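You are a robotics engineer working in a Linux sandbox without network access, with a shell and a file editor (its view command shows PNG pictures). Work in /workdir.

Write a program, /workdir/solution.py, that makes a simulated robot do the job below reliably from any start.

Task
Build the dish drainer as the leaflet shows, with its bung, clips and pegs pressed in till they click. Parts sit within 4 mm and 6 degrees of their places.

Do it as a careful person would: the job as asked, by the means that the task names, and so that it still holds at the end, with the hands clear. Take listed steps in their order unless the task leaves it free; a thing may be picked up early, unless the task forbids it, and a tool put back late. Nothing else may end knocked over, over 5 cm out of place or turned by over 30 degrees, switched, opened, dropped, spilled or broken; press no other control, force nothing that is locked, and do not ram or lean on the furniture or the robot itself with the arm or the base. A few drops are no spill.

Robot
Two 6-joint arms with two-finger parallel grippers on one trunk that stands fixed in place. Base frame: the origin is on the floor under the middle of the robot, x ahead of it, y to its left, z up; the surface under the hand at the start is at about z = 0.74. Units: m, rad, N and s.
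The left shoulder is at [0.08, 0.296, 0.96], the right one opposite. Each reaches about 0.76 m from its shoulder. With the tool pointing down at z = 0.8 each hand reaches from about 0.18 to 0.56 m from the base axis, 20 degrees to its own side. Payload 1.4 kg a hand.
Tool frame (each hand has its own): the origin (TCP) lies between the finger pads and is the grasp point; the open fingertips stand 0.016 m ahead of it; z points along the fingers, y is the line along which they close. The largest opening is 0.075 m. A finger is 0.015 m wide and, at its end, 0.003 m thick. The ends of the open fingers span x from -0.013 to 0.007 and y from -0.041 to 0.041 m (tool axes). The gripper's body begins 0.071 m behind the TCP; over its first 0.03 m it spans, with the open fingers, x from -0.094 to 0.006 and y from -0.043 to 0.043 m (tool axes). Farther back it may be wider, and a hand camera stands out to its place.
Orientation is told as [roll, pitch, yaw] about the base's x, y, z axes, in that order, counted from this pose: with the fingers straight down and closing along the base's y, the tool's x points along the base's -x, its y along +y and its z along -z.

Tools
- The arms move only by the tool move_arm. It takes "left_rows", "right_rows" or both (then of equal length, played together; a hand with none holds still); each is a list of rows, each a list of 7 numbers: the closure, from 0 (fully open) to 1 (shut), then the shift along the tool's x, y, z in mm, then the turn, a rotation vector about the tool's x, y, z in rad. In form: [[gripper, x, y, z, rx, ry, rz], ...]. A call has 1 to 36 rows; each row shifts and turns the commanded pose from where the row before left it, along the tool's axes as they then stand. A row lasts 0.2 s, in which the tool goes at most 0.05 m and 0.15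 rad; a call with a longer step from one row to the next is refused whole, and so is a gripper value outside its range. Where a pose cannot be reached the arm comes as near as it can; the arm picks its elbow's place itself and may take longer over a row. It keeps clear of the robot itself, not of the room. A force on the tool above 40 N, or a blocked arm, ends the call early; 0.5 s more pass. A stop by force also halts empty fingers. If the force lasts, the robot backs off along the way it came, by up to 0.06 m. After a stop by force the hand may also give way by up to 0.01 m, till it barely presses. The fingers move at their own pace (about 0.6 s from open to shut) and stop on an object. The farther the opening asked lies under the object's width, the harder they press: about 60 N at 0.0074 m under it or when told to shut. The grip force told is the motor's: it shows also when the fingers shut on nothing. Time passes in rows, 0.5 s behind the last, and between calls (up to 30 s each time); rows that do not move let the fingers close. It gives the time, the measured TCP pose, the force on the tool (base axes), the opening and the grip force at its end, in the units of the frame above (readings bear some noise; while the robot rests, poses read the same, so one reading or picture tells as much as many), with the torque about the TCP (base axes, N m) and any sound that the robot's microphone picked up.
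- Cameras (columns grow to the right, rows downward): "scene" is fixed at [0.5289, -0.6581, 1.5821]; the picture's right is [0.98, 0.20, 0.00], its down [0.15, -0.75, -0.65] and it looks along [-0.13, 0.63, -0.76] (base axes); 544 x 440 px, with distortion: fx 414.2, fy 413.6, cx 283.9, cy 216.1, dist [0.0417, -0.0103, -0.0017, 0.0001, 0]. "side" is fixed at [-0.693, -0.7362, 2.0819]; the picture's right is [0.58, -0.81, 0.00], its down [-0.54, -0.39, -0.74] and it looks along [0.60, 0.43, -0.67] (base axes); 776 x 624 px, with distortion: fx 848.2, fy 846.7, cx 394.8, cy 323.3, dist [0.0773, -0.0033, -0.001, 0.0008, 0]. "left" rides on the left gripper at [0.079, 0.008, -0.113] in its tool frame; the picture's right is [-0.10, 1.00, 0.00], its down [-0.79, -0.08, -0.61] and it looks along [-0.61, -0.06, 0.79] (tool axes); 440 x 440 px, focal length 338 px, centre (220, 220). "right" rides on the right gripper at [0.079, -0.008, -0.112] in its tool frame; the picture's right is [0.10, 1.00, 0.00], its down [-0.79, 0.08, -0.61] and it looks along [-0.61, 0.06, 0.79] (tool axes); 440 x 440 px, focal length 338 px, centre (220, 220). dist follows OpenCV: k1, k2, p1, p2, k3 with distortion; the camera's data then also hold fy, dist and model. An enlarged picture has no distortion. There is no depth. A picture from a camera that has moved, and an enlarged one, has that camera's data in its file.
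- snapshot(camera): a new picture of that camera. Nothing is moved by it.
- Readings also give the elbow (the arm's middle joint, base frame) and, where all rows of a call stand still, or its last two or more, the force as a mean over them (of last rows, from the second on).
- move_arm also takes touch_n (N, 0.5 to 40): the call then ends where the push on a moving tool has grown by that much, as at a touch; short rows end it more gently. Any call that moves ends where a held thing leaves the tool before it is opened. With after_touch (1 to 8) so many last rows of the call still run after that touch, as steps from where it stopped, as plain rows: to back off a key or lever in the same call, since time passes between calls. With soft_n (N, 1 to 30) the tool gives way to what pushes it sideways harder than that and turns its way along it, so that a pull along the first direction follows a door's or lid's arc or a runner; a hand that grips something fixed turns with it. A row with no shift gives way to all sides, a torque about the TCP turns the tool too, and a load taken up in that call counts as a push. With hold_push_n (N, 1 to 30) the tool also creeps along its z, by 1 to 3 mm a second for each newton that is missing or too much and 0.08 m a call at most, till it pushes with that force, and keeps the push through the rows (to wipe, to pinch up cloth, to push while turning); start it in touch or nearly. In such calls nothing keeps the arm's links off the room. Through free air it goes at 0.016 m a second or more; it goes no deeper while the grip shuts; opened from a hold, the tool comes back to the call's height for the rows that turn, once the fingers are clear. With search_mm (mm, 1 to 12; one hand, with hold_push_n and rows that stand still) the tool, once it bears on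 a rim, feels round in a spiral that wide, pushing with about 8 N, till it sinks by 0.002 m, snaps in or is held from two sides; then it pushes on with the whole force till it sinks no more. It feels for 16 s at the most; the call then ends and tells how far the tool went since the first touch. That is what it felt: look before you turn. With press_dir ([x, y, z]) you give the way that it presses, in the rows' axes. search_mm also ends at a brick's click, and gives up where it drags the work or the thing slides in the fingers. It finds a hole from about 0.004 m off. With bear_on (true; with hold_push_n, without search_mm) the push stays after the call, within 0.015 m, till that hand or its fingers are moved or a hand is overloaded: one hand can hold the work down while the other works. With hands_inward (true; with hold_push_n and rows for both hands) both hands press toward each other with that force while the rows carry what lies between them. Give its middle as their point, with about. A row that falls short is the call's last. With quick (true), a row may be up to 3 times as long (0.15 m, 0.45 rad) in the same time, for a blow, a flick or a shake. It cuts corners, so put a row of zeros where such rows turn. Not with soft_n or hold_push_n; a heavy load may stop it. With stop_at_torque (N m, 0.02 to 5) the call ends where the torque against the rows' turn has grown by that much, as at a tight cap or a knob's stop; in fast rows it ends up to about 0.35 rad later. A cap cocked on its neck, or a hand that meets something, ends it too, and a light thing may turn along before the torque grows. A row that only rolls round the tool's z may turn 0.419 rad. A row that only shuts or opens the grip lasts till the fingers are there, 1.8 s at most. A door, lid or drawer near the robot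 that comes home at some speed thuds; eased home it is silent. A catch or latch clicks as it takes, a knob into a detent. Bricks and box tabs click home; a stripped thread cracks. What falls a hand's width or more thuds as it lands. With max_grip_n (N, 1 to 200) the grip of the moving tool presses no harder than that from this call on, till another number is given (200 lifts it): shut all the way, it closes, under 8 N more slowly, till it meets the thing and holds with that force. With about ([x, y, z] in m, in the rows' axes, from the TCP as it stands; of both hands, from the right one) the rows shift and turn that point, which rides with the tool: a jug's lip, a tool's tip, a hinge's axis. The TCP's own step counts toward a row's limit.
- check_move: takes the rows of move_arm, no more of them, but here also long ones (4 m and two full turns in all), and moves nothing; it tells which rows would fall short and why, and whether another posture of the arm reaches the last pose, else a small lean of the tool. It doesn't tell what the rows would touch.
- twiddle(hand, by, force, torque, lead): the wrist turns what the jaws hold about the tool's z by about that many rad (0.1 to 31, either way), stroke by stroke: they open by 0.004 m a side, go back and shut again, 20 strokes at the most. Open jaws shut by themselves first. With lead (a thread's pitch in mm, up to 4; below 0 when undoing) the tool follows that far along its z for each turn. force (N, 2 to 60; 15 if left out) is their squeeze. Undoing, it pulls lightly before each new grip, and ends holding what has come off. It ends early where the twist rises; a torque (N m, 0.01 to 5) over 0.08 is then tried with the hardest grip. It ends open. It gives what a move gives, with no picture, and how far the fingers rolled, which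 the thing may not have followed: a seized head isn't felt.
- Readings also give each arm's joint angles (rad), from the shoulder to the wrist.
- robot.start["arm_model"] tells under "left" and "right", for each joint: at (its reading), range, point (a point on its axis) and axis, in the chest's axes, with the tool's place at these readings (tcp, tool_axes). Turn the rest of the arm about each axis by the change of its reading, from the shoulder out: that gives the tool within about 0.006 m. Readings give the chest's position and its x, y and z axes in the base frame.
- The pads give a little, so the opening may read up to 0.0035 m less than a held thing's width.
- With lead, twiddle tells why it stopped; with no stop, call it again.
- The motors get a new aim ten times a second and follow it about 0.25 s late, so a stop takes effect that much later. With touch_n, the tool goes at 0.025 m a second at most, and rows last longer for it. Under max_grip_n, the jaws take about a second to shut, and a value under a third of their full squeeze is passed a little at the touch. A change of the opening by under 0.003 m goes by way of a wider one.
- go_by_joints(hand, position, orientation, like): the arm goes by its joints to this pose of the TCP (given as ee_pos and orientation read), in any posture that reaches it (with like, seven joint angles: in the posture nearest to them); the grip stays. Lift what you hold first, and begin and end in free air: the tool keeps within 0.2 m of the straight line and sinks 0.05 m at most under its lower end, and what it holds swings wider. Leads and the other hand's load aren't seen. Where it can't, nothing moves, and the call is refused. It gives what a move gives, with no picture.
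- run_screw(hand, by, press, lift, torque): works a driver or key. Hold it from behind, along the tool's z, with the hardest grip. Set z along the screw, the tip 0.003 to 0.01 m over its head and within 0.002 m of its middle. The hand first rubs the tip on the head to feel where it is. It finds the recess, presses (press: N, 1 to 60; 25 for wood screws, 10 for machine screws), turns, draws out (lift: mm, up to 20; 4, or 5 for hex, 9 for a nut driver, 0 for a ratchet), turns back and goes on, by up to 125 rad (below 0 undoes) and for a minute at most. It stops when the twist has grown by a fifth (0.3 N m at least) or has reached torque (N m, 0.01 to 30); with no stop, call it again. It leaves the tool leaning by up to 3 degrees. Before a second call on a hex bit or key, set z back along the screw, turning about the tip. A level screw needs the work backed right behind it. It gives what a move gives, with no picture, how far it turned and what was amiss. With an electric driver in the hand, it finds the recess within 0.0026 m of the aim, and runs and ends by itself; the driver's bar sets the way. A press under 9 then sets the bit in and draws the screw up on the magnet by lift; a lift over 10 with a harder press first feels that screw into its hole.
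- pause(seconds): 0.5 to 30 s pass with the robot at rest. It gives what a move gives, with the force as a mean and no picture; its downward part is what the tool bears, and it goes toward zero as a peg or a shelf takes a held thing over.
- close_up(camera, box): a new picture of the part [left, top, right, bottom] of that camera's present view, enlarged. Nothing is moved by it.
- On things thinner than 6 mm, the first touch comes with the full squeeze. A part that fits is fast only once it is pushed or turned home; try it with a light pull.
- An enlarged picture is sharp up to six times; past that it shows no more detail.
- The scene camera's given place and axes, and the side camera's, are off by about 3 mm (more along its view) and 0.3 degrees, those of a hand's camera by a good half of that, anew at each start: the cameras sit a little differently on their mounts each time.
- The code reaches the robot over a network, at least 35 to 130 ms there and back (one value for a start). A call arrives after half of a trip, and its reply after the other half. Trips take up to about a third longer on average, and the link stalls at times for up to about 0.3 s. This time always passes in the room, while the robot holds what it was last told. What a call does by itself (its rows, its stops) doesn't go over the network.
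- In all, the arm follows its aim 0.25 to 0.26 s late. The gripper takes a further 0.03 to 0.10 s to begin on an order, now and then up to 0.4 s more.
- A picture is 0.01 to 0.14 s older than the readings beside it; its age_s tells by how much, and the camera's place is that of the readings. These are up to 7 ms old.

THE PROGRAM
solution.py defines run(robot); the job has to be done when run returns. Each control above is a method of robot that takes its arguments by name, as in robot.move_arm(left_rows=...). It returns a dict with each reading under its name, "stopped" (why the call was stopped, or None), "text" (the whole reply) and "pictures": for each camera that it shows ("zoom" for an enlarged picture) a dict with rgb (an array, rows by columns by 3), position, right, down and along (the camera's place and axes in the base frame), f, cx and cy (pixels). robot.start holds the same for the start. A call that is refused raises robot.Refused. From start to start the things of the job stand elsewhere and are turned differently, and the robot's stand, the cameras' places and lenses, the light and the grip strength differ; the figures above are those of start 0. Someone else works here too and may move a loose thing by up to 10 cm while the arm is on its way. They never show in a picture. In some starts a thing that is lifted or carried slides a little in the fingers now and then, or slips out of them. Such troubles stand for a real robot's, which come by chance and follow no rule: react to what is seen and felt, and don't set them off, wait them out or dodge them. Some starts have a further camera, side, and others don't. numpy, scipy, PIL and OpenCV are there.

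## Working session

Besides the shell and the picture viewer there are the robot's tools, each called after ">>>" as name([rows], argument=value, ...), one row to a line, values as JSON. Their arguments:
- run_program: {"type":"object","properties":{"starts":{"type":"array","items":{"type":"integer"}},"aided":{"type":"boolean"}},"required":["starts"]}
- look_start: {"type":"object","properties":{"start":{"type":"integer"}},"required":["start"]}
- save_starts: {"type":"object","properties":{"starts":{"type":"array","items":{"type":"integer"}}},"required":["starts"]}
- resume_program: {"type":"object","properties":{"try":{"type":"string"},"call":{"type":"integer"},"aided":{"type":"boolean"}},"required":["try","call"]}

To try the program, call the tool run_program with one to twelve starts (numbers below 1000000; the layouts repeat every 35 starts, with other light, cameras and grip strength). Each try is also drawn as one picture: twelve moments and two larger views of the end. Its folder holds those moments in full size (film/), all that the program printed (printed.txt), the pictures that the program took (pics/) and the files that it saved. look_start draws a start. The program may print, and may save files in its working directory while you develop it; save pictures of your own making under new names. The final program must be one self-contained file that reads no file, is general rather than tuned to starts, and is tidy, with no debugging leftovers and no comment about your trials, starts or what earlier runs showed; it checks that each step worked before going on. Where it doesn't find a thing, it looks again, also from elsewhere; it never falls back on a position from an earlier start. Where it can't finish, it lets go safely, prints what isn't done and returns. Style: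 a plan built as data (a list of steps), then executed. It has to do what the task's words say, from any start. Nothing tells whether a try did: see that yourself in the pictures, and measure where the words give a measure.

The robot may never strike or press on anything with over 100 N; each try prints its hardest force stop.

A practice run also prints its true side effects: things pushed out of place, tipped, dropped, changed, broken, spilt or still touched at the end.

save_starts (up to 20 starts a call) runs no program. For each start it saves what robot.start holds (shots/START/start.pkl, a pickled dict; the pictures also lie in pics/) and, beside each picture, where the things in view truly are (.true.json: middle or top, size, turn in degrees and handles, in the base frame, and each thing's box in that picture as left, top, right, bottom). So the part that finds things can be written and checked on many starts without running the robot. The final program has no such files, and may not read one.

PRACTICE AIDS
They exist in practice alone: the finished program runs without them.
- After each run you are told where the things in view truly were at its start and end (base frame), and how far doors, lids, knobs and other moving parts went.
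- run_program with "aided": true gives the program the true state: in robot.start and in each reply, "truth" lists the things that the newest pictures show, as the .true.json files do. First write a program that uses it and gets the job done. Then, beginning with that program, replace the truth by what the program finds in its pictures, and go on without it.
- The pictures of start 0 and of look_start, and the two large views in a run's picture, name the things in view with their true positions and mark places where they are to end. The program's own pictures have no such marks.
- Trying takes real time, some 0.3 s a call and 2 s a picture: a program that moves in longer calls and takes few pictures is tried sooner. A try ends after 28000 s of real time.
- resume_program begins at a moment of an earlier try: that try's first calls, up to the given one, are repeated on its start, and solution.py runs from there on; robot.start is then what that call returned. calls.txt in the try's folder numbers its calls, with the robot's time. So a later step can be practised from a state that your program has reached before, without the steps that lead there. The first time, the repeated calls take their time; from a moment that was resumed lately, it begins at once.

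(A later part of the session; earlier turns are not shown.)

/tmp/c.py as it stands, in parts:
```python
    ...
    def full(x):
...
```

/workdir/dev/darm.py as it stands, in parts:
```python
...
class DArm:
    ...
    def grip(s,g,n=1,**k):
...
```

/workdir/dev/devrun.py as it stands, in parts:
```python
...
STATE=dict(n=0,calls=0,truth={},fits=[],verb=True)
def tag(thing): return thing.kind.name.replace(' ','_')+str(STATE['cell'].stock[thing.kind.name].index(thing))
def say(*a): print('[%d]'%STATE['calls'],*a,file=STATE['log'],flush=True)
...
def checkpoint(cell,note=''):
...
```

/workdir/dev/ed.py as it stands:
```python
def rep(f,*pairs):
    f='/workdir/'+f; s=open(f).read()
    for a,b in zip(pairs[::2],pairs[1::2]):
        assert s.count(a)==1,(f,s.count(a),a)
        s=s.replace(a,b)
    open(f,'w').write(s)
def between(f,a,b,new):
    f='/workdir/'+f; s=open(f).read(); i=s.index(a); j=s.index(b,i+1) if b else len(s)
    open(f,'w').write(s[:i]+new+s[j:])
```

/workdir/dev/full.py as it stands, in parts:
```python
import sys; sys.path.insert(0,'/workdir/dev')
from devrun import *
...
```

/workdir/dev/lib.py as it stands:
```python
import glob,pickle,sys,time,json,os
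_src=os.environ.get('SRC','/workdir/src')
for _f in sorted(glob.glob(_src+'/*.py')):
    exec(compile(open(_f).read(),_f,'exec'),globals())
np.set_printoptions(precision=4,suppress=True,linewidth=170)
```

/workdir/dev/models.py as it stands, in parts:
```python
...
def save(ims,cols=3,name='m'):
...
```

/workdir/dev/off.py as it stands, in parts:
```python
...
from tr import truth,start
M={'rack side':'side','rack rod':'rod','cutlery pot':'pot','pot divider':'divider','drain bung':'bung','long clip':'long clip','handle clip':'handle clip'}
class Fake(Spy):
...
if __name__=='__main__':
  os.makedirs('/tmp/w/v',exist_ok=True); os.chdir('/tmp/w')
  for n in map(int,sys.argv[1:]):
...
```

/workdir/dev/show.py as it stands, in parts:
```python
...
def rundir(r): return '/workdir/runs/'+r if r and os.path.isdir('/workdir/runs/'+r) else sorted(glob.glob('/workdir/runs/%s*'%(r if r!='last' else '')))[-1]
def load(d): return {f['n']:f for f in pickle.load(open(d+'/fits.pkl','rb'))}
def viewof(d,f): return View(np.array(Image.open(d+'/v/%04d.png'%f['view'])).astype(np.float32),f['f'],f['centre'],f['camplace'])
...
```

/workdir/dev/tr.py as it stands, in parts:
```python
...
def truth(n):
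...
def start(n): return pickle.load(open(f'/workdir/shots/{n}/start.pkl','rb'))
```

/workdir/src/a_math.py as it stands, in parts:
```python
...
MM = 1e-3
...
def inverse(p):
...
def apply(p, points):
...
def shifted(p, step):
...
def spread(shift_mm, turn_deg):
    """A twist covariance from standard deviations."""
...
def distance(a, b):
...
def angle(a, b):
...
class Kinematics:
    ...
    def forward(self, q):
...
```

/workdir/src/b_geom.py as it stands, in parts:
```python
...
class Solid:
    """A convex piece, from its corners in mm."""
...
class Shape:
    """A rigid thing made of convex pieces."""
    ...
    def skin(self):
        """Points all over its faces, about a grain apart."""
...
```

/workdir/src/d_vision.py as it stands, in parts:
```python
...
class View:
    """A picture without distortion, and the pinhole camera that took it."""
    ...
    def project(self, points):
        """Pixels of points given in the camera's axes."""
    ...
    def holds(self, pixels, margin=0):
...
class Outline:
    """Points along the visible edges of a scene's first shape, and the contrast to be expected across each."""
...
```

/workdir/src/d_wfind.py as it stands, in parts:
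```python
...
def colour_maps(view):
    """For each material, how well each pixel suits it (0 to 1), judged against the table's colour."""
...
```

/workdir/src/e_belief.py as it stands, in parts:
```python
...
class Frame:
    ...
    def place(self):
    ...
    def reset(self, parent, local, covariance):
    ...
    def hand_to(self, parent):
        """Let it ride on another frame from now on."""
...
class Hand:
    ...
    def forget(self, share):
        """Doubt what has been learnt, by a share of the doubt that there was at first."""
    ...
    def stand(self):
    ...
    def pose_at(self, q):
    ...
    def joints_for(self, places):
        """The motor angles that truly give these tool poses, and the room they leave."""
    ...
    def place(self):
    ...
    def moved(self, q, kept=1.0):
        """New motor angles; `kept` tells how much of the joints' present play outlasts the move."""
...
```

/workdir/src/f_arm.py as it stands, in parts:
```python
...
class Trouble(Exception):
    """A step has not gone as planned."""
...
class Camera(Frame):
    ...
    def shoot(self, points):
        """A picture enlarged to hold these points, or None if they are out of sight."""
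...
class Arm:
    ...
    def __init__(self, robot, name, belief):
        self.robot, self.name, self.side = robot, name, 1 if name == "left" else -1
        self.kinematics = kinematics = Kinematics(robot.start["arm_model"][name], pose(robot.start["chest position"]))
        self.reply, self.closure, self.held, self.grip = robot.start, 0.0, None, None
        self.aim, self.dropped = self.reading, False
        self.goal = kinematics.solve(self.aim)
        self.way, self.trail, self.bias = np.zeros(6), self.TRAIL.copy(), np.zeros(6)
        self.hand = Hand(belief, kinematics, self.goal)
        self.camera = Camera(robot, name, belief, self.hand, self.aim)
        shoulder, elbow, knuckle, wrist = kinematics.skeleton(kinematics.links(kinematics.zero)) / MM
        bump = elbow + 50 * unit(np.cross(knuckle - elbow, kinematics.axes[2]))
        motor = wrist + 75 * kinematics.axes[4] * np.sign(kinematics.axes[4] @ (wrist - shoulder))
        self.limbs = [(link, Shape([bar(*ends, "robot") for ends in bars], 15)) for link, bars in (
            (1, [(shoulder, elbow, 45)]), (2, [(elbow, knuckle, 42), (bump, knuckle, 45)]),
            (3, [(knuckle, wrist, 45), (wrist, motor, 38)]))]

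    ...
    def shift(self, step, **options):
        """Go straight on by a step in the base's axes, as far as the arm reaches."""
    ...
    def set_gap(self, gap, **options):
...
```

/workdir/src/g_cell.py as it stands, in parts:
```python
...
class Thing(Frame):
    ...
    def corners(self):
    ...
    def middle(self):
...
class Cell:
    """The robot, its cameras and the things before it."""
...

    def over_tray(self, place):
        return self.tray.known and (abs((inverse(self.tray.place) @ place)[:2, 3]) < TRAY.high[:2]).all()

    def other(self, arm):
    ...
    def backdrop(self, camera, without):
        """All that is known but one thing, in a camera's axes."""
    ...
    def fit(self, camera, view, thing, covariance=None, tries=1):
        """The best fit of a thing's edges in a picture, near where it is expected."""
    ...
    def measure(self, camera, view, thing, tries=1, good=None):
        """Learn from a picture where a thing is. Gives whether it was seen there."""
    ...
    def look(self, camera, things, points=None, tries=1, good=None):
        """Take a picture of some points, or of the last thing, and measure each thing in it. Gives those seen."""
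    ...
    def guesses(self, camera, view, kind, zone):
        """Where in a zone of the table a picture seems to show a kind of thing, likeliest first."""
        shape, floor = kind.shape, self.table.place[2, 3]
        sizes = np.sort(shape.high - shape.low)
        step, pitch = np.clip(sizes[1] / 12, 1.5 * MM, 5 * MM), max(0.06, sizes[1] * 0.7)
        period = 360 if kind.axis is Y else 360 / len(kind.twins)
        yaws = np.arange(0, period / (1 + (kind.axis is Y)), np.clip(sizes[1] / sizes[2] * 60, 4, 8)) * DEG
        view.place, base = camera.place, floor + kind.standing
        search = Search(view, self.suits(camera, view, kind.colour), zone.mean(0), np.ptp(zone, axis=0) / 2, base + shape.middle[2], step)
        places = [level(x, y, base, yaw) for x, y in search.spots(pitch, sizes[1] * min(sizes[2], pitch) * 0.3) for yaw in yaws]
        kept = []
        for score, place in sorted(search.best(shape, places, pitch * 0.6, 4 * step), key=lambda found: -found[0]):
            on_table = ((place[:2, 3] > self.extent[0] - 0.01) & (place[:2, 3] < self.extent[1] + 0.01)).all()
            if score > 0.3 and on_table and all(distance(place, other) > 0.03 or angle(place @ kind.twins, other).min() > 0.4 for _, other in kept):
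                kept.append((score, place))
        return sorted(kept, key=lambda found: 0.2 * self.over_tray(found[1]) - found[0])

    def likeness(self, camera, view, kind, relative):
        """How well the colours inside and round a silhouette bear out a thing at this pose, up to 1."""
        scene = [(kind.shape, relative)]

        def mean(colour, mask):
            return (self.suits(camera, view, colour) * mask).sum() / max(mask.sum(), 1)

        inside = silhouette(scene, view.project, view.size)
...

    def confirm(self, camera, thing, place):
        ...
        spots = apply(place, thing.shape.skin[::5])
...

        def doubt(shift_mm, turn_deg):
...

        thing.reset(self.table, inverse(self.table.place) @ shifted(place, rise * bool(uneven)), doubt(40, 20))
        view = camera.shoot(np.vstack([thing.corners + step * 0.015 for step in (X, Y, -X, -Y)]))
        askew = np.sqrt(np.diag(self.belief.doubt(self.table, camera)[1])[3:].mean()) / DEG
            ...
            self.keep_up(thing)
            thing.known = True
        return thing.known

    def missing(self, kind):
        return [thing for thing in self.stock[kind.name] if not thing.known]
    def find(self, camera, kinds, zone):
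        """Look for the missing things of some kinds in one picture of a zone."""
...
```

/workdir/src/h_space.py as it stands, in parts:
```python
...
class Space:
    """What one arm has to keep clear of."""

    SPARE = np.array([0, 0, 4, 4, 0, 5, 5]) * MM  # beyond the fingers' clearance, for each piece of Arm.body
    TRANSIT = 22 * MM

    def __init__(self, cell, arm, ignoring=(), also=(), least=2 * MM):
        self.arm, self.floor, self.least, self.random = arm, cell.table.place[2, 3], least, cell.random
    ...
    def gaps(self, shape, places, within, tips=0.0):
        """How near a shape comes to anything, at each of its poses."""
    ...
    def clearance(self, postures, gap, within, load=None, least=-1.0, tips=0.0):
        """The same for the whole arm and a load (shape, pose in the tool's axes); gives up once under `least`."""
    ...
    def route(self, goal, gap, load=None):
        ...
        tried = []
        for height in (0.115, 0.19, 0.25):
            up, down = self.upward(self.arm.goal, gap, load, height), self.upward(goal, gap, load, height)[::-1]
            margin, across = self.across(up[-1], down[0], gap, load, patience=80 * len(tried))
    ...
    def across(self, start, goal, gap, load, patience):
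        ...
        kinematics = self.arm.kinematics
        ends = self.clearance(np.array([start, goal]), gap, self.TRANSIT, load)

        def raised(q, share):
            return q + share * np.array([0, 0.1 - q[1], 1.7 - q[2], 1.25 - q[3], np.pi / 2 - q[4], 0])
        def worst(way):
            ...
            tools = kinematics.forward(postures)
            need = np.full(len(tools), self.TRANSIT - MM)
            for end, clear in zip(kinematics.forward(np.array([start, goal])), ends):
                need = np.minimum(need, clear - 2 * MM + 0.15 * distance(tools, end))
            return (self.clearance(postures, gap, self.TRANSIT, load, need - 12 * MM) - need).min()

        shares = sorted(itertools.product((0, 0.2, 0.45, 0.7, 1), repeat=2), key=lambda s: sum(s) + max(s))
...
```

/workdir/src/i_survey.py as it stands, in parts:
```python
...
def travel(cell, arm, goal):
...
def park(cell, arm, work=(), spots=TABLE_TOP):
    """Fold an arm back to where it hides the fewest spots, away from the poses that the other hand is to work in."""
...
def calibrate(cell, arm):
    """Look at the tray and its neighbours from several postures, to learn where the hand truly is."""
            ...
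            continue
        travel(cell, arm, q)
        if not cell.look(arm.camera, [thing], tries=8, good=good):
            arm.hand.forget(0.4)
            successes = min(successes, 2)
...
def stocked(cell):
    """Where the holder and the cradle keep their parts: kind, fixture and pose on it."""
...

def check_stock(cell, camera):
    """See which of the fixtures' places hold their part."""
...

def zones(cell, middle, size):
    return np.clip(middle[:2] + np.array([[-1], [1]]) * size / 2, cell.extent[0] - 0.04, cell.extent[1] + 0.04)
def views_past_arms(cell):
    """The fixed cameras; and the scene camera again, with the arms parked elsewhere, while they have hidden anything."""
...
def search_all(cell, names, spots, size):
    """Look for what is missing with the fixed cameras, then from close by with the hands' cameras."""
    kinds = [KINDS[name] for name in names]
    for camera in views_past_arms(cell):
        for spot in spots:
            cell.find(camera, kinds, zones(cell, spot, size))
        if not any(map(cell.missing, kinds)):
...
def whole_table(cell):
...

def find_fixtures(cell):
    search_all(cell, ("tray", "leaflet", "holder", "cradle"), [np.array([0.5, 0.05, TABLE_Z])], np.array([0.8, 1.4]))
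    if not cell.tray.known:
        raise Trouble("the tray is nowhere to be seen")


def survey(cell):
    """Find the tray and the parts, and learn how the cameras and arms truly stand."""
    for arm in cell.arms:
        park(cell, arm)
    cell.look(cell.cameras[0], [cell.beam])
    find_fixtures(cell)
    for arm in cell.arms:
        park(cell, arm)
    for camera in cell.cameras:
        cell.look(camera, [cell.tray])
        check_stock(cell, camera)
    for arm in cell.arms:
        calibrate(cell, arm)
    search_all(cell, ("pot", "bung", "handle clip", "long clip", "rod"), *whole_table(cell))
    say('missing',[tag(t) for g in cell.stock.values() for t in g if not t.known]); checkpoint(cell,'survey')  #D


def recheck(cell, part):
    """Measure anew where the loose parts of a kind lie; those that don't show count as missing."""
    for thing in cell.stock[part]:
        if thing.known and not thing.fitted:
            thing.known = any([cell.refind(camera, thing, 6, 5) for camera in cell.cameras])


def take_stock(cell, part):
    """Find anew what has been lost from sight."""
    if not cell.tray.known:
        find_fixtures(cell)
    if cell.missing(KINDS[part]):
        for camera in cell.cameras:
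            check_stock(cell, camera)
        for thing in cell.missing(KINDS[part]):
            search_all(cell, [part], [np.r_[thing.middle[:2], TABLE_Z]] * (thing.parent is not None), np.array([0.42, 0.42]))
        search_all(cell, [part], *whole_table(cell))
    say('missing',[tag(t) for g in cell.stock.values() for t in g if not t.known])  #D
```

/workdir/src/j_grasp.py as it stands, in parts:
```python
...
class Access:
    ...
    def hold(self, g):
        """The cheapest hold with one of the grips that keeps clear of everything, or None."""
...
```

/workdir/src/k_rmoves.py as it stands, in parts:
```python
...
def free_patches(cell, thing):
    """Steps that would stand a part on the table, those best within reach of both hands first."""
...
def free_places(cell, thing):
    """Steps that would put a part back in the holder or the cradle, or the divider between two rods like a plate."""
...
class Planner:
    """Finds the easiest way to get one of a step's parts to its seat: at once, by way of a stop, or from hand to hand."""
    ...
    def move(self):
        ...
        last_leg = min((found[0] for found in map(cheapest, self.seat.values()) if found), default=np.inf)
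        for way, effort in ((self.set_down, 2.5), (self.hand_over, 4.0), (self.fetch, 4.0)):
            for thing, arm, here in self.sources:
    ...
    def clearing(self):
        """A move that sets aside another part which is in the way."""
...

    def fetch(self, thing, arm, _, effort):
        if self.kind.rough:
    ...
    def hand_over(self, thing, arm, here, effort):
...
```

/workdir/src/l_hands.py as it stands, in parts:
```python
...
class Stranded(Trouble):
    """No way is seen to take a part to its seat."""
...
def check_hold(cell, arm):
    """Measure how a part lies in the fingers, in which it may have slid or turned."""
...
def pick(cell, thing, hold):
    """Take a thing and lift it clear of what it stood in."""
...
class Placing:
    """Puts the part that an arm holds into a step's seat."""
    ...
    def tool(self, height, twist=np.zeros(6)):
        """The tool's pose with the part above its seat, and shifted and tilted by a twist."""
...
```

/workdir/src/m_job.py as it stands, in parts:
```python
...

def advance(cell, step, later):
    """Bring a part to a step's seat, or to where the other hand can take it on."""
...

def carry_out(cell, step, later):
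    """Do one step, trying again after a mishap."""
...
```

```bash
cd /workdir/dev; cat > /tmp/e1.py <<'E'
import sys; sys.path.insert(0,'/workdir/dev')
from ed import *
rep('src/g_cell.py',
'''    def over_tray(self, place):''','''    def pack(self, fixture):
        """Count the parts in a fixture as pieces of it, till they have been seen one by one."""
        parts = [thing for group in self.stock.values() for thing in group if thing.parent is fixture]
        pieces = [Solid(apply(part.local, solid.corners) / MM, solid.material) for part in parts for solid in part.shape.solids]
        fixture.shape = Shape(fixture.kind.shape.solids + pieces, 5)
        for part in parts:
            part.known = False

    def over_tray(self, place):''',
'''        shape, floor = kind.shape, self.table.place[2, 3]''','''        shape, floor = self.missing(kind)[0].shape, self.table.place[2, 3]''',
'''    def likeness(self, camera, view, kind, relative):''','''    def likeness(self, camera, view, thing, relative):''',
'''        scene = [(kind.shape, relative)]
''','''        kind, scene = thing.kind, [(thing.shape, relative)]
''',
'''        thing.reset(self.table, inverse(self.table.place) @ shifted(place, rise * bool(uneven)), doubt(40, 20))
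''','''        before = thing.parent, thing.local
        thing.reset(self.table, inverse(self.table.place) @ shifted(place, rise * bool(uneven)), doubt(40, 20))
''',
'''        if fit and fit.score > thing.kind.good_fit and fit.ends > self.GOOD_ENDS \\
                and fit.score + fit.ends + self.likeness(camera, view, thing.kind, fit.place) / 2 > 1.05:
''','''        if fit and fit.score > thing.kind.good_fit and fit.ends > self.GOOD_ENDS and fit.count >= self.ENOUGH_EDGE \\
                and fit.score + fit.ends + self.likeness(camera, view, thing, fit.place) / 2 > 1.05:
''',
'''            thing.known = True
        return thing.known
''','''            thing.known = True
        else:
            thing.reset(*before, doubt(5, 3))
''')
between('src/i_survey.py','def check_stock','def zones','''def check_stock(cell, camera, kinds):
    """See which of the fixtures' places hold a missing part of some kinds."""
    for fixture in (cell.holder, cell.cradle):
        places = [(KINDS[name], local) for name, owner, local in stocked(cell)
                  if owner is fixture and KINDS[name] in kinds and cell.missing(KINDS[name])]
        view = camera.shoot(np.vstack([fixture.corners + Z * rise for rise in (0, 0.08)])) if fixture.known and places else None
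        if not view or not cell.measure(camera, view, fixture):
            continue
        fixture.shape = fixture.kind.shape
        for kind, local in places:
            if cell.missing(kind) and not any(t.known and distance(t.place, fixture.place @ local) < 0.025 for t in cell.stock[kind.name]):
                thing = cell.missing(kind)[0]
                thing.reset(fixture, local, spread(np.array([0.8, 6 if kind.name == "rod" else 0.8, 0.5]), np.array([1, 1, 0.5])))
                thing.known = cell.measure(camera, view, thing)


''')
rep('src/i_survey.py',
'''    for camera in views_past_arms(cell):
        for spot in spots:''','''    for camera in views_past_arms(cell):
        check_stock(cell, camera, kinds)
        for spot in spots:''',
'''                travel(cell, arm, q)
                cell.find(''','''                travel(cell, arm, q)
                check_stock(cell, arm.camera, kinds)
                cell.find(''')
between('src/i_survey.py','def find_fixtures','def recheck','''def find_fixtures(cell):
    search_all(cell, ("tray", "leaflet", "holder", "cradle"), [np.array([0.5, 0.05, TABLE_Z])], np.array([0.8, 1.4]))
    for arm in cell.arms:
        park(cell, arm)


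def follow_fixtures(cell):
    """Make sure that the tray and the stands are where they were, or find them anew. Gives those that have moved."""
    before = {fixture: fixture.place for fixture in (cell.tray, cell.holder, cell.cradle) if fixture.known}
    for fixture in before:
        fixture.known = any([cell.look(camera, [fixture]) for camera in cell.cameras])
        if not fixture.known and fixture is not cell.tray:
            cell.pack(fixture)
    if not all(fixture.known for fixture in before):
        find_fixtures(cell)
        cell.tray.known = True  # if it is only hidden from the fixed cameras, those of the hands will see it
        for camera in cell.cameras:
            check_stock(cell, camera, KINDS.values())
    return [fixture for fixture, place in before.items() if distance(place, fixture.place) > 4 * MM]


def survey(cell):
    """Find the tray and the parts, and learn how the cameras and arms truly stand."""
    for name, fixture, local in stocked(cell):
        if fixture is cell.holder:
            next(thing for thing in cell.stock[name] if thing.parent is None).reset(fixture, local, spread(0, 0))
    cell.pack(cell.holder)
    for arm in cell.arms:
        park(cell, arm)
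    cell.look(cell.cameras[0], [cell.beam])
    find_fixtures(cell)
    if not cell.tray.known:
        raise Trouble("the tray is nowhere to be seen")
    for camera in cell.cameras:
        cell.look(camera, [cell.tray])
        check_stock(cell, camera, KINDS.values())
    for arm in cell.arms:
        calibrate(cell, arm)
    find_fixtures(cell)
    search_all(cell, ("side", "peg", "divider", "pot", "bung", "handle clip", "long clip", "rod"), *whole_table(cell))
    say('missing',[tag(t) for g in cell.stock.values() for t in g if not t.known]); checkpoint(cell,'survey')  #D


''')
between('src/i_survey.py','def take_stock',None,'''def take_stock(cell, part):
    """Find anew what has been lost from sight."""
    follow_fixtures(cell)
    for thing in cell.missing(KINDS[part]):
        if thing.parent is not None:
            search_all(cell, [part], [np.r_[thing.middle[:2], TABLE_Z]], np.array([0.42, 0.42]))
    search_all(cell, [part], *whole_table(cell))
    say('missing',[tag(t) for g in cell.stock.values() for t in g if not t.known])  #D
''')
rep('src/h_space.py',
'''    TRANSIT = 22 * MM
''','''    TRANSIT = 22 * MM
    SLIDE = 35 * MM  # how far a load may slide down in the fingers on the way
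''',
'''        ends = self.clearance(np.array([start, goal]), gap, self.TRANSIT, load)

''','''        ends = np.array([start, goal])

        def loaded(postures, least=-1.0):
            return self.clearance(postures, gap, self.TRANSIT, load, least)

        def slid(postures, _=None):
            return self.gaps(load[0], shifted(self.arm.hand.pose_at(postures) @ load[1], -Z * self.SLIDE), self.TRANSIT)

        checks = [(check, check(ends), wanted, weight) for check, wanted, weight in
                  [(loaded, self.TRANSIT - MM, 1), (slid, 10 * MM, 0.4)][:1 + bool(load)]]

''',
'''            need = np.full(len(tools), self.TRANSIT - MM)
            for end, clear in zip(kinematics.forward(np.array([start, goal])), ends):
                need = np.minimum(need, clear - 2 * MM + 0.15 * distance(tools, end))
            return (self.clearance(postures, gap, self.TRANSIT, load, need - 12 * MM) - need).min()
''','''            away, margins = np.array([distance(tools, end) for end in kinematics.forward(ends)]), []
            for check, at_ends, wanted, weight in checks:
                need = np.minimum(wanted, (at_ends[:, None] - 2 * MM + 0.15 * away).min(0))
                margins.append(weight * (check(postures, need - 12 * MM) - need).min())
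            return min(margins)
''',
'''        for height in (0.115, 0.19, 0.25):
''','''        for height in (0.115 + self.SLIDE * bool(load), 0.19, 0.25):
''')
E
python /tmp/e1.py; sed -n 110,156p ../src/e_belief.py; grep -n "def shifted" -A8 ../src/a_math.py; grep -n "def spread" -A5 ../src/a_math.py
```

```text
        torque = self.kinematics.gravity(q)
        return np.stack([np.ones_like(q), np.ones_like(q), torque, np.tanh(torque / 0.08)], -2)

    def _bend(self, causes):
        return (causes * self.errors.reshape(4, 6)).sum(-2)

    @property
    def stand(self):
        return self.foot.place @ pose(-self.kinematics.base)

    def true_joints(self, q):
        return q + self._bend(self._causes(q))

    def pose_at(self, q):
        return self.stand @ self.kinematics.forward(self.true_joints(q))

    def joints_for(self, places):
        """The motor angles that truly give these tool poses, and the room they leave."""
        true = self.kinematics.solve(inverse(self.stand) @ places)
        q = true - self._bend(self._causes(true))
        q = true - self._bend(self._causes(q))
        return q, np.minimum(self.kinematics.room(q), self.kinematics.room(true) + 0.1)

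    @property
    def place(self):
        if self._place is None:
            self._place = self.stand @ self.kinematics.forward(self.q + self._bend(self.causes))
        return self._place

    def slope(self):
        out = carry_twist(inverse(self.place) @ self.foot.place) @ self.foot.slope()
        jacobian = self.kinematics.jacobian(self.q + self._bend(self.causes))
        out[:, self.span] = np.hstack([jacobian * cause for cause in self.causes])
        return out

    def correct(self, step):
        self.errors, self._place = self.errors + step, None

    def moved(self, q, kept=1.0):
        """New motor angles; `kept` tells how much of the joints' present play outlasts the move."""
        kept *= np.exp(-abs(q - self.q).sum() / (60 * DEG))
        own, covariance = slice(self.span.start, self.span.start + 6), self.belief.covariance
        self.errors[:6] *= kept
        covariance[own] *= kept
        covariance[:, own] *= kept
        covariance[own, own] += np.diag((1 - kept ** 2) * self.WANDER ** 2)
        self.q, self.causes, self._place = q, self._causes(q), None
54:def shifted(p, step):
55-    return pose(p[..., :3, 3] + step, p[..., :3, :3])
56-
57-
58-def nudged(p, twist):
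59-    """The pose after a small shift and turn given in its own axes."""
60-    return p @ pose(twist[:3], rot(twist[3:]))
61-
62-
81:def spread(shift_mm, turn_deg):
82-    """A twist covariance from standard deviations."""
83-    return np.diag(np.r_[np.ones(3) * shift_mm * MM, np.ones(3) * turn_deg * DEG] ** 2)
84-
85-
86-def level(x, y, z=0.0, yaw=0.0):
```

```bash
cd /workdir/dev; cat > /tmp/e2.py <<'E'
import sys; sys.path.insert(0,'/workdir/dev')
from ed import *
rep('src/h_space.py',
'''            return min(margins)
''','''            return min(margins[0], max(margins[-1], -8 * MM))
''')
between('src/i_survey.py','def find_fixtures','def recheck','''def find_fixtures(cell, spots, size):
    """Look for the tray, the leaflet and the stands, and see which parts the stands hold."""
    search_all(cell, ("tray", "leaflet", "holder", "cradle"), spots, size)
    for arm in cell.arms:
        park(cell, arm)
    for camera in cell.cameras:
        if cell.tray.known:
            cell.look(camera, [cell.tray])
        check_stock(cell, camera, KINDS.values())
    for fixture in (cell.holder, cell.cradle):
        fixture.shape = fixture.kind.shape if fixture.known else fixture.shape


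def follow_fixtures(cell):
    """Make sure that the tray and the stands are where they were, or find them anew. Gives those that have moved."""
    before = {fixture: fixture.place for fixture in (cell.tray, cell.holder, cell.cradle) if fixture.known}
    for fixture, place in before.items():
        fixture.known = any([cell.look(camera, [fixture]) for camera in cell.cameras])
        if not fixture.known and fixture is not cell.tray:
            cell.pack(fixture)
    gone = [place[:3, 3] for fixture, place in before.items() if not fixture.known]
    if gone:
        find_fixtures(cell, gone, np.array([0.7, 0.8]))
        cell.tray.known = True  # if it is only hidden from the fixed cameras, those of the hands will see it
    return [fixture for fixture, place in before.items() if distance(place, fixture.place) > 4 * MM]


def survey(cell):
    """Find the tray and the parts, and learn how the cameras and arms truly stand."""
    for name, fixture, local in stocked(cell):
        if fixture is cell.holder:
            next(thing for thing in cell.stock[name] if thing.parent is None).reset(fixture, local, spread(0, 0))
    cell.pack(cell.holder)
    for arm in cell.arms:
        park(cell, arm)
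    cell.look(cell.cameras[0], [cell.beam])
    find_fixtures(cell, [np.array([0.5, 0.05, TABLE_Z])], np.array([0.8, 1.4]))
    if not cell.tray.known:
        raise Trouble("the tray is nowhere to be seen")
    for arm in cell.arms:
        calibrate(cell, arm)
    if not (cell.holder.known and cell.cradle.known):
        find_fixtures(cell, *whole_table(cell))
    search_all(cell, ("side", "peg", "divider", "pot", "bung", "handle clip", "long clip", "rod"), *whole_table(cell))
    say('missing',[tag(t) for g in cell.stock.values() for t in g if not t.known]); checkpoint(cell,'survey')  #D


''')
between('src/m_job.py','def advance','def carry_out','''def fetch(cell, step, later):
    """Take a part for a step. Gives the arm that then holds it, and the seat or stop that it is bound for."""
    planner = Planner(cell, step, later)
    move = planner.move() or planner.clearing() or Planner(cell, step, later, least=-MM).move()
    if not move:
        raise Stranded("no %s is within reach" % step.part)
    thing, arm, last = move.thing, move.take.arm, move.put.tool(move.goal.place(cell))
    say('=====',tag(thing),arm.name,'cost %.1f'%move.cost,((move.take.grip.place@PAD)[:3,3]*1e3).round(),'lean %.0f'%(np.arccos(-move.take.tool(thing.place)[2,2])/DEG),'relay' if move.goal is not step else 'handover' if move.meeting else '')  #D
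    park(cell, cell.other(arm), [move.take.tool(thing.place), move.meeting[1].tool(move.meeting[0]) if move.meeting else last])
    pick(cell, thing, move.take)
    if move.meeting:
        hand_over(cell, *move.meeting)
        park(cell, arm, [last])
    return move.put.arm, move.goal


def advance(cell, step, later):
    """Bring a part to a step's seat, or to where the other hand can take it on."""
    arm, goal, cell.attempt = next((arm for arm in cell.arms if arm.held), None), step, None
    if arm:
        check_hold(cell, arm)
        park(cell, cell.other(arm), [Placing(cell, arm, step).tool(0)])
    else:
        arm, goal = fetch(cell, step, later)
    thing = arm.held
    put(cell, arm, goal)
    if goal is step:
        step.thing, thing.fitted = thing, True


def set_aside(cell, arm):
    """Put down what an arm holds: in a free place of its own if it can, else flat on the table."""
    thing, unseen = arm.held, []
    for stop in free_places(cell, thing) + (free_patches(cell, thing)[::4] if thing.kind.stands else []):
        try:
            if stop.stand not in unseen:
                return put(cell, arm, stop)
        except Lost as lost:
            unseen.append(lost.thing)
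        except Trouble:
            pass
        if thing in unseen or not arm.held:
            break
    if arm.held and not arm.empty:
        lay_down(cell, arm)
    arm.held, thing.known = None, False


def lay_down(cell, arm):
    """Lower what an arm holds onto a free patch of the table till it touches, and let go."""
    thing, space, found = arm.held, Space(cell, arm), []
    hang = arm.hand.place[2, 3] - thing.corners[:, 2].min()
    for stop in free_patches(cell, thing):
        step = np.r_[(stop.place(cell)[:3, 3] - thing.middle)[:2], space.floor + hang + 0.03 - arm.hand.place[2, 3]]
        tools = np.array([shifted(arm.hand.place, step + Z * rise) for rise in (0, 0.05, -0.05)])
        postures, room = arm.hand.joints_for(tools)
        if room.min() > 0.05:
            lowered = [shifted(tools[0], -Z * 0.025) @ thing.local]
            found.append((space.gaps(thing.shape, np.array(lowered), 0.08, tips=1.0)[0] + space.clearance(postures[:2], arm.gap, 0.03).min(), postures[1]))
    if found:
        travel(cell, arm, max(found, key=lambda patch: patch[0])[1])
    arm.shift(-Z * (arm.hand.place[2, 3] - TABLE_Z), pace=5 * MM, touch_n=6)
    arm.set_gap(min(arm.gap + 0.02, arm.OPEN))
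    thing.hand_to(cell.table)


def withdraw(cell, lost=None):
    """Get both hands empty and out of the way."""
    for arm in cell.arms:
        if arm.held and arm.empty:
            arm.held.hand_to(cell.table)
            arm.held.known, arm.held = False, None
        elif arm.held is lost and lost:
            lay_down(cell, arm)
            arm.held = None
        elif arm.held:
            set_aside(cell, arm)
    if lost:
        lost.known = False
    for arm in cell.arms:
        park(cell, arm)


def recover(cell, trouble, part):
    """Clear the hands, and look anew at whatever the trouble puts in doubt."""
    lost = getattr(trouble, "thing", None)
    if lost and not lost.kind.grips:
        for arm in cell.arms:
            park(cell, arm)
        if follow_fixtures(cell) and any(arm.held and arm.held.kind.name == part for arm in cell.arms):
            return
        lost = None
    withdraw(cell, lost)
    if isinstance(trouble, Stranded):
        recheck(cell, part)
    take_stock(cell, part)
    if isinstance(trouble, Jammed):
        trouble.arm.hand.forget(0.5)
        calibrate(cell, trouble.arm)


''')
rep('src/k_rmoves.py','for way, effort in ((self.set_down, 2.5), (self.hand_over, 4.0), (self.fetch, 4.0)):','for way, effort in ((self.set_down, 2.5), (self.hand_over, 4.0), (self.fish_out, 4.0)):',
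'    def fetch(self, thing, arm, _, effort):','    def fish_out(self, thing, arm, _, effort):')
E
python /tmp/e2.py
cat > t_hold.py <<'E'
"""holder finding on the start pictures"""
from off import *
os.makedirs('/tmp/w/v',exist_ok=True); os.chdir('/tmp/w')
for n in map(int,sys.argv[1:]):
  out=[]
  for ci in (0,1):
    STATE['log']=io.StringIO(); r=STATE['robot']=Fake(n); cell=STATE['cell']=Cell(r); c=cell.cameras[ci]
    for name, fixture, local in stocked(cell):
        if fixture is cell.holder: next(thing for thing in cell.stock[name] if thing.parent is None).reset(fixture, local, spread(0, 0))
    cell.pack(cell.holder)
    T=truth(n); sides=sorted([t for t in T if t[0]=='rack side'],key=lambda t:t[3][1]); true=shifted(sides[0][2],-Z*8*MM)
    zone=zones(cell,np.array([.5,.05,.74]),np.array([.8,1.4])); view=c.shoot(np.array([[.5,0,.74],[.3,.3,.74],[.7,-.4,.74]]))
    t0=time.time(); g=cell.guesses(c,view,KINDS['holder'],zone)[:4]
    cell.find(c,[KINDS['holder']],zone)
    vis=Outline(view,[(cell.holder.shape,inverse(c.place)@true)]+cell.backdrop(c,cell.holder),5000).count
    out.append('%s vis %d: %s -> %s'%(c.name,vis,' '.join('%.2f(%.0f,%.0f)'%(s,distance(p,true)*1e3,angle(p,true)/DEG) for s,p in g[:3]),'%.0fmm %.2f'%(distance(cell.holder.place,true)*1e3,STATE['fits'][-1]['score']) if cell.holder.known else 'NO'))
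  print(n,' | '.join(out),flush=True)
E
(python t_hold.py $(seq 0 11) > /tmp/a.txt &  python t_hold.py $(seq 12 23) > /tmp/b.txt; wait); cat /tmp/a.txt /tmp/b.txt
```

```text
0 scene vis 1672: 0.78(10,4) 0.73(95,180) 0.56(82,156) -> 4mm 0.69 | side vis 750: 0.45(110,180) 0.40(9,4) 0.36(114,156) -> 4mm 0.68
1 scene vis 1068: 0.56(4,5) 0.55(726,3) 0.53(705,179) -> 8mm 0.64 | side vis 507:  -> NO
2 scene vis 1868: 0.81(8,1) 0.70(95,175) 0.60(68,169) -> 3mm 0.71 | side vis 981: 0.36(99,175) 0.35(664,7) 0.34(675,175) -> NO
3 scene vis 1247: 0.79(7,0) 0.63(96,176) 0.59(98,160) -> 5mm 0.67 | side vis 2344: 0.75(0,0) 0.65(96,176) 0.49(94,160) -> 1mm 0.70
4 scene vis 757: 0.41(11,0) 0.39(101,176) 0.37(690,0) -> 3mm 0.75 | side vis 2053: 0.57(5,0) 0.43(96,176) 0.41(27,24) -> 3mm 0.71
5 scene vis 2139: 0.80(4,1) 0.57(19,23) 0.54(102,177) -> 3mm 0.72 | side vis 1614: 0.58(19,7) 0.54(18,1) 0.50(67,161) -> 10mm 0.72
6 scene vis 1557: 0.73(0,0) 0.59(96,176) 0.53(35,176) -> 5mm 0.69 | side vis 2087: 0.85(5,0) 0.80(95,176) 0.59(11,24) -> 3mm 0.53
7 scene vis 1753: 0.77(4,5) 0.58(22,19) 0.58(34,13) -> 2mm 0.65 | side vis 2511: 0.79(10,3) 0.65(92,173) 0.61(27,5) -> 4mm 0.68
8 scene vis 1373: 0.81(9,1) 0.63(98,175) 0.59(109,167) -> 10mm 0.70 | side vis 1735: 0.61(3,1) 0.48(93,177) 0.41(19,25) -> 2mm 0.49
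9 scene vis 1373: 0.79(10,1) 0.63(100,177) 0.56(86,159) -> 11mm 0.67 | side vis 759: 0.40(682,1) 0.37(665,167) 0.36(651,15) -> NO
10 scene vis 1634: 0.56(705,160) 0.54(700,8) 0.51(5,0) -> 2mm 0.57 | side vis 1775: 0.80(5,0) 0.73(97,176) 0.58(85,160) -> 4mm 0.71
11 scene vis 1458: 0.86(4,0) 0.66(91,176) 0.55(15,24) -> 2mm 0.66 | side vis 775: 0.46(667,176) 0.41(627,176) 0.39(631,16) -> NO
12 scene vis 1858: 0.72(4,0) 0.61(92,176) 0.52(25,24) -> 4mm 0.70 | side vis 1549: 0.46(93,176) 0.41(8,0) 0.39(133,176) -> 4mm 0.73
13 scene vis 1171: 0.63(8,0) 0.55(100,176) 0.49(90,168) -> 4mm 0.71 | side vis 480: 0.37(673,176) 0.36(97,176) 0.33(656,16) -> NO
14 scene vis 587: 0.35(15,166) 0.34(71,158) 0.33(64,126) -> NO | side vis 766:  -> NO
15 scene vis 1779: 0.80(6,1) 0.65(95,175) 0.58(25,9) -> 4mm 0.69 | side vis 2126: 0.88(5,1) 0.84(96,177) 0.60(29,23) -> 4mm 0.58
16 scene vis 1500: 0.90(10,0) 0.79(89,176) 0.58(80,160) -> 10mm 0.72 | side vis 1707: 0.72(4,0) 0.56(99,176) 0.52(676,0) -> 4mm 0.71
17 scene vis 1326: 0.88(11,2) 0.79(87,178) 0.63(76,158) -> 4mm 0.69 | side vis 1725: 0.86(3,2) 0.77(97,174) 0.63(86,162) -> 3mm 0.67
18 scene vis 1652: 0.86(7,2) 0.67(91,178) 0.60(24,22) -> 8mm 0.76 | side vis 762: 0.35(96,178) 0.34(4,2) 0.34(31,2) -> 2mm 0.82
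19 scene vis 1653: 0.85(5,0) 0.69(90,176) 0.55(21,24) -> 2mm 0.74 | side vis 307: 0.38(685,168) 0.31(630,16) 0.30(670,0) -> NO
20 scene vis 2128: 0.78(3,4) 0.69(99,180) 0.60(93,156) -> 8mm 0.68 | side vis 1577: 0.82(4,4) 0.66(109,180) 0.62(89,164) -> 2mm 0.68
21 scene vis 1377: 0.69(9,1) 0.57(39,1) 0.56(101,177) -> 5mm 0.66 | side vis 624: 0.57(719,177) 0.55(703,1) 0.52(680,177) -> NO
22 scene vis 2321: 0.76(11,4) 0.69(93,180) 0.56(23,4) -> 2mm 0.69 | side vis 135: 0.59(619,4) 0.59(631,172) 0.43(601,164) -> NO
23 scene vis 2374: 0.83(7,0) 0.63(107,176) 0.63(78,176) -> 6mm 0.73 | side vis 1439: 0.84(6,0) 0.62(87,176) 0.55(79,160) -> 11mm 0.75
```

```bash
cd /workdir/dev; cat > t_x.py <<'E'
from devrun import *
from show import *
import json
ims=[]
for f in sorted(glob.glob('/workdir/runs/034_start14/pics/0[01]*_zoom.png'))[:12]:
    j=json.load(open(f[:-3]+'json')); print(f[-12:],round(j['f']),np.round(j['position'],2))
d=rundir('034_start14'); F=load(d)
for n in (5,13):
    v=viewof(d,F[n]); m=colour_maps(v)
    ims+=[v.image.astype('uint8')]+[np.repeat((m[k]*255).astype('uint8')[...,None],3,2) for k in ('wood','table')]
from tr import start
v=View.of(start(14)['pictures']['scene']); m=colour_maps(v); ims+=[v.image.astype('uint8')]+[np.repeat((m[k]*255).astype('uint8')[...,None],3,2) for k in ('wood','table')]
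save([cv2.resize(i,(440,356)) for i in ims],3)
E
python t_x.py
```

```text
Traceback (most recent call last):
  File "/workdir/dev/t_x.py", line 6, in <module>
    j=json.load(open(f[:-3]+'json')); print(f[-12:],round(j['f']),np.round(j['position'],2))
                                      ~~~~~^^^^^^^^^^^^^^^^^^^^^^^^^^^^^^^^^^^^^^^^^^^^^^^^^
  File "/workdir/dev/devrun.py", line 9, in say
    def say(*a): print('[%d]'%STATE['calls'],*a,file=STATE['log'],flush=True)
                                                     ~~~~~^^^^^^^
KeyError: 'log'
```

View /workdir/pics/m.png

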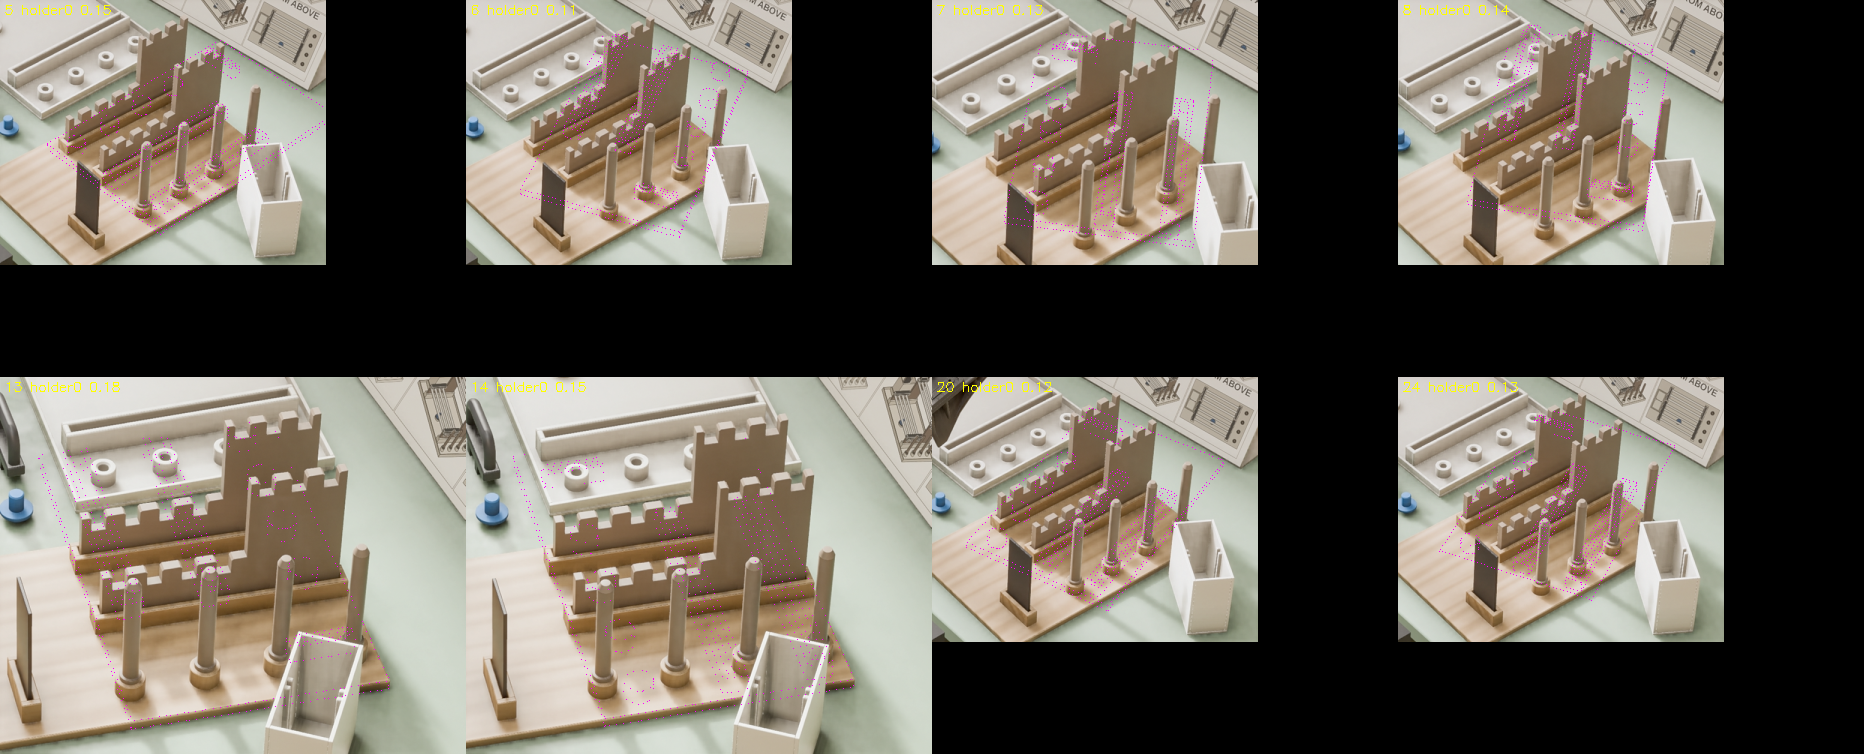

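```bash
cd /workdir/dev; sed -i 's/^import json/import json; STATE["log"]=sys.stdout/; /^for f in sorted/,+1d' t_x.py; python t_x.py
```

```text
(no output)
```

View /workdir/pics/m.png

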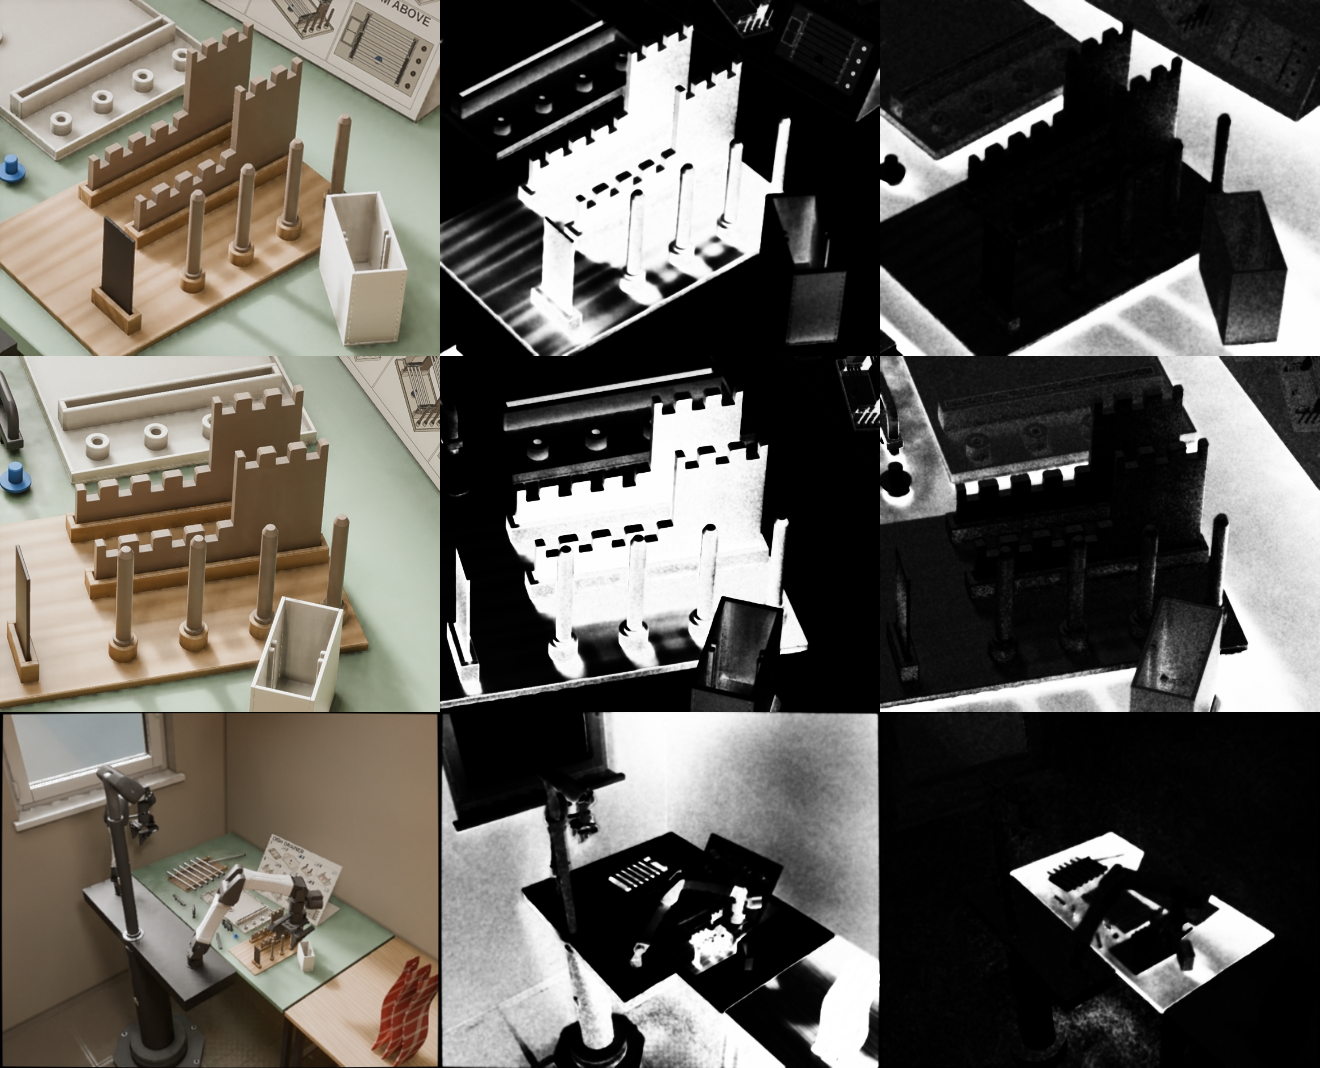

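```bash
cd /workdir/dev; cat > t_x.py <<'E'
from off import *
STATE['log']=sys.stdout
rows={'board':[],'pot':[],'table':[],'side':[]}
for n in range(24):
  T=truth(n); sides=sorted([t for t in T if t[0]=='rack side'],key=lambda t:t[3][1]); H=shifted(sides[0][2],-Z*8*MM); pot=[t for t in T if t[0]=='cutlery pot']
  for c in ('scene','side'):
    v=View.of(start(n)['pictures'][c]); logs=np.log(cv2.GaussianBlur(v.image,(0,0),.9)+8)
    f=lambda c:(c[...,1]-(c[...,0]+c[...,2])/2,c[...,0]-c[...,2],c.mean(-1))
    t,w,l=f(logs); g=(t>.07)&(abs(w-.1)<.22)&(l>3.8); tab=np.median(logs[g],0); t,w,l2=f(logs-tab)
    def at(P):
        p=v.project(apply(inverse(v.place),P)); p=p[v.holds(p,2)].astype(int)
        return np.c_[l[p[:,1],p[:,0]],w[p[:,1],p[:,0]],t[p[:,1],p[:,0]]]
    rows['board'].append(at(apply(H,np.array([(x,y,8) for x in range(-190,-100,10) for y in range(0,80,10)])*MM)))
    if pot: rows['pot'].append(at(apply(pot[0][2],POT.skin[::40]*[.8,.6,.8]+[0,0,.008])))
    rows['table'].append(np.c_[l[g],w[g],t[g]][::200])
for k in ('board','pot','table'):
    A=np.vstack(rows[k]); print(k)
    for lo in (4.2,4.5,4.8,5.0,5.1,5.2,5.3,5.4):
        s=(A[:,0]>lo)&(A[:,0]<lo+(.3 if lo<4.7 else .2 if lo<4.9 else .1))
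        if s.sum()>10: print('  ',lo,s.sum(),'warm',np.percentile(A[s,1],[10,50,90]).round(2),'tint',np.percentile(A[s,2],[10,50,90]).round(2))
E
python t_x.py
```

```text
board
   4.2 211 warm [0.03 0.35 0.58] tint [-0.13 -0.09 -0.05]
   4.5 614 warm [0.   0.38 0.5 ] tint [-0.12 -0.08 -0.06]
   4.8 1305 warm [0.25 0.35 0.42] tint [-0.1  -0.08 -0.07]
   5.0 663 warm [0.23 0.29 0.36] tint [-0.11 -0.09 -0.07]
   5.1 178 warm [-0.07  0.21  0.28] tint [-0.14 -0.1  -0.08]
   5.2 95 warm [-0.08  0.03  0.23] tint [-0.14 -0.12 -0.1 ]
   5.3 134 warm [-0.04 -0.02  0.02] tint [-0.13 -0.12 -0.11]
   5.4 38 warm [-0.07 -0.06 -0.04] tint [-0.13 -0.13 -0.13]
pot
   4.2 764 warm [0.07 0.18 0.25] tint [-0.11 -0.08 -0.06]
   4.5 1886 warm [0.07 0.18 0.29] tint [-0.12 -0.08 -0.05]
   4.8 1361 warm [0.04 0.11 0.24] tint [-0.11 -0.08 -0.05]
   5.0 687 warm [0.02 0.09 0.23] tint [-0.11 -0.08 -0.07]
   5.1 528 warm [-0.07  0.02  0.11] tint [-0.14 -0.11 -0.08]
   5.2 235 warm [-0.08 -0.05  0.03] tint [-0.14 -0.12 -0.1 ]
   5.3 181 warm [-0.05 -0.02  0.03] tint [-0.12 -0.11 -0.1 ]
   5.4 28 warm [-0.12 -0.11 -0.09] tint [-0.12 -0.11 -0.11]
table
   4.2 2365 warm [-0.01  0.04  0.14] tint [-0.02  0.02  0.04]
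   4.5 4757 warm [-0.03  0.01  0.06] tint [-0.02  0.01  0.03]
   4.8 5029 warm [-0.04 -0.01  0.02] tint [-0.03 -0.01  0.01]
   5.0 2057 warm [-0.03 -0.01  0.01] tint [-0.03 -0.01 -0.  ]
   5.1 257 warm [-0.08 -0.03 -0.01] tint [-0.07 -0.03 -0.01]
   5.2 19 warm [-0.07 -0.06 -0.05] tint [-0.05 -0.05 -0.04]
```

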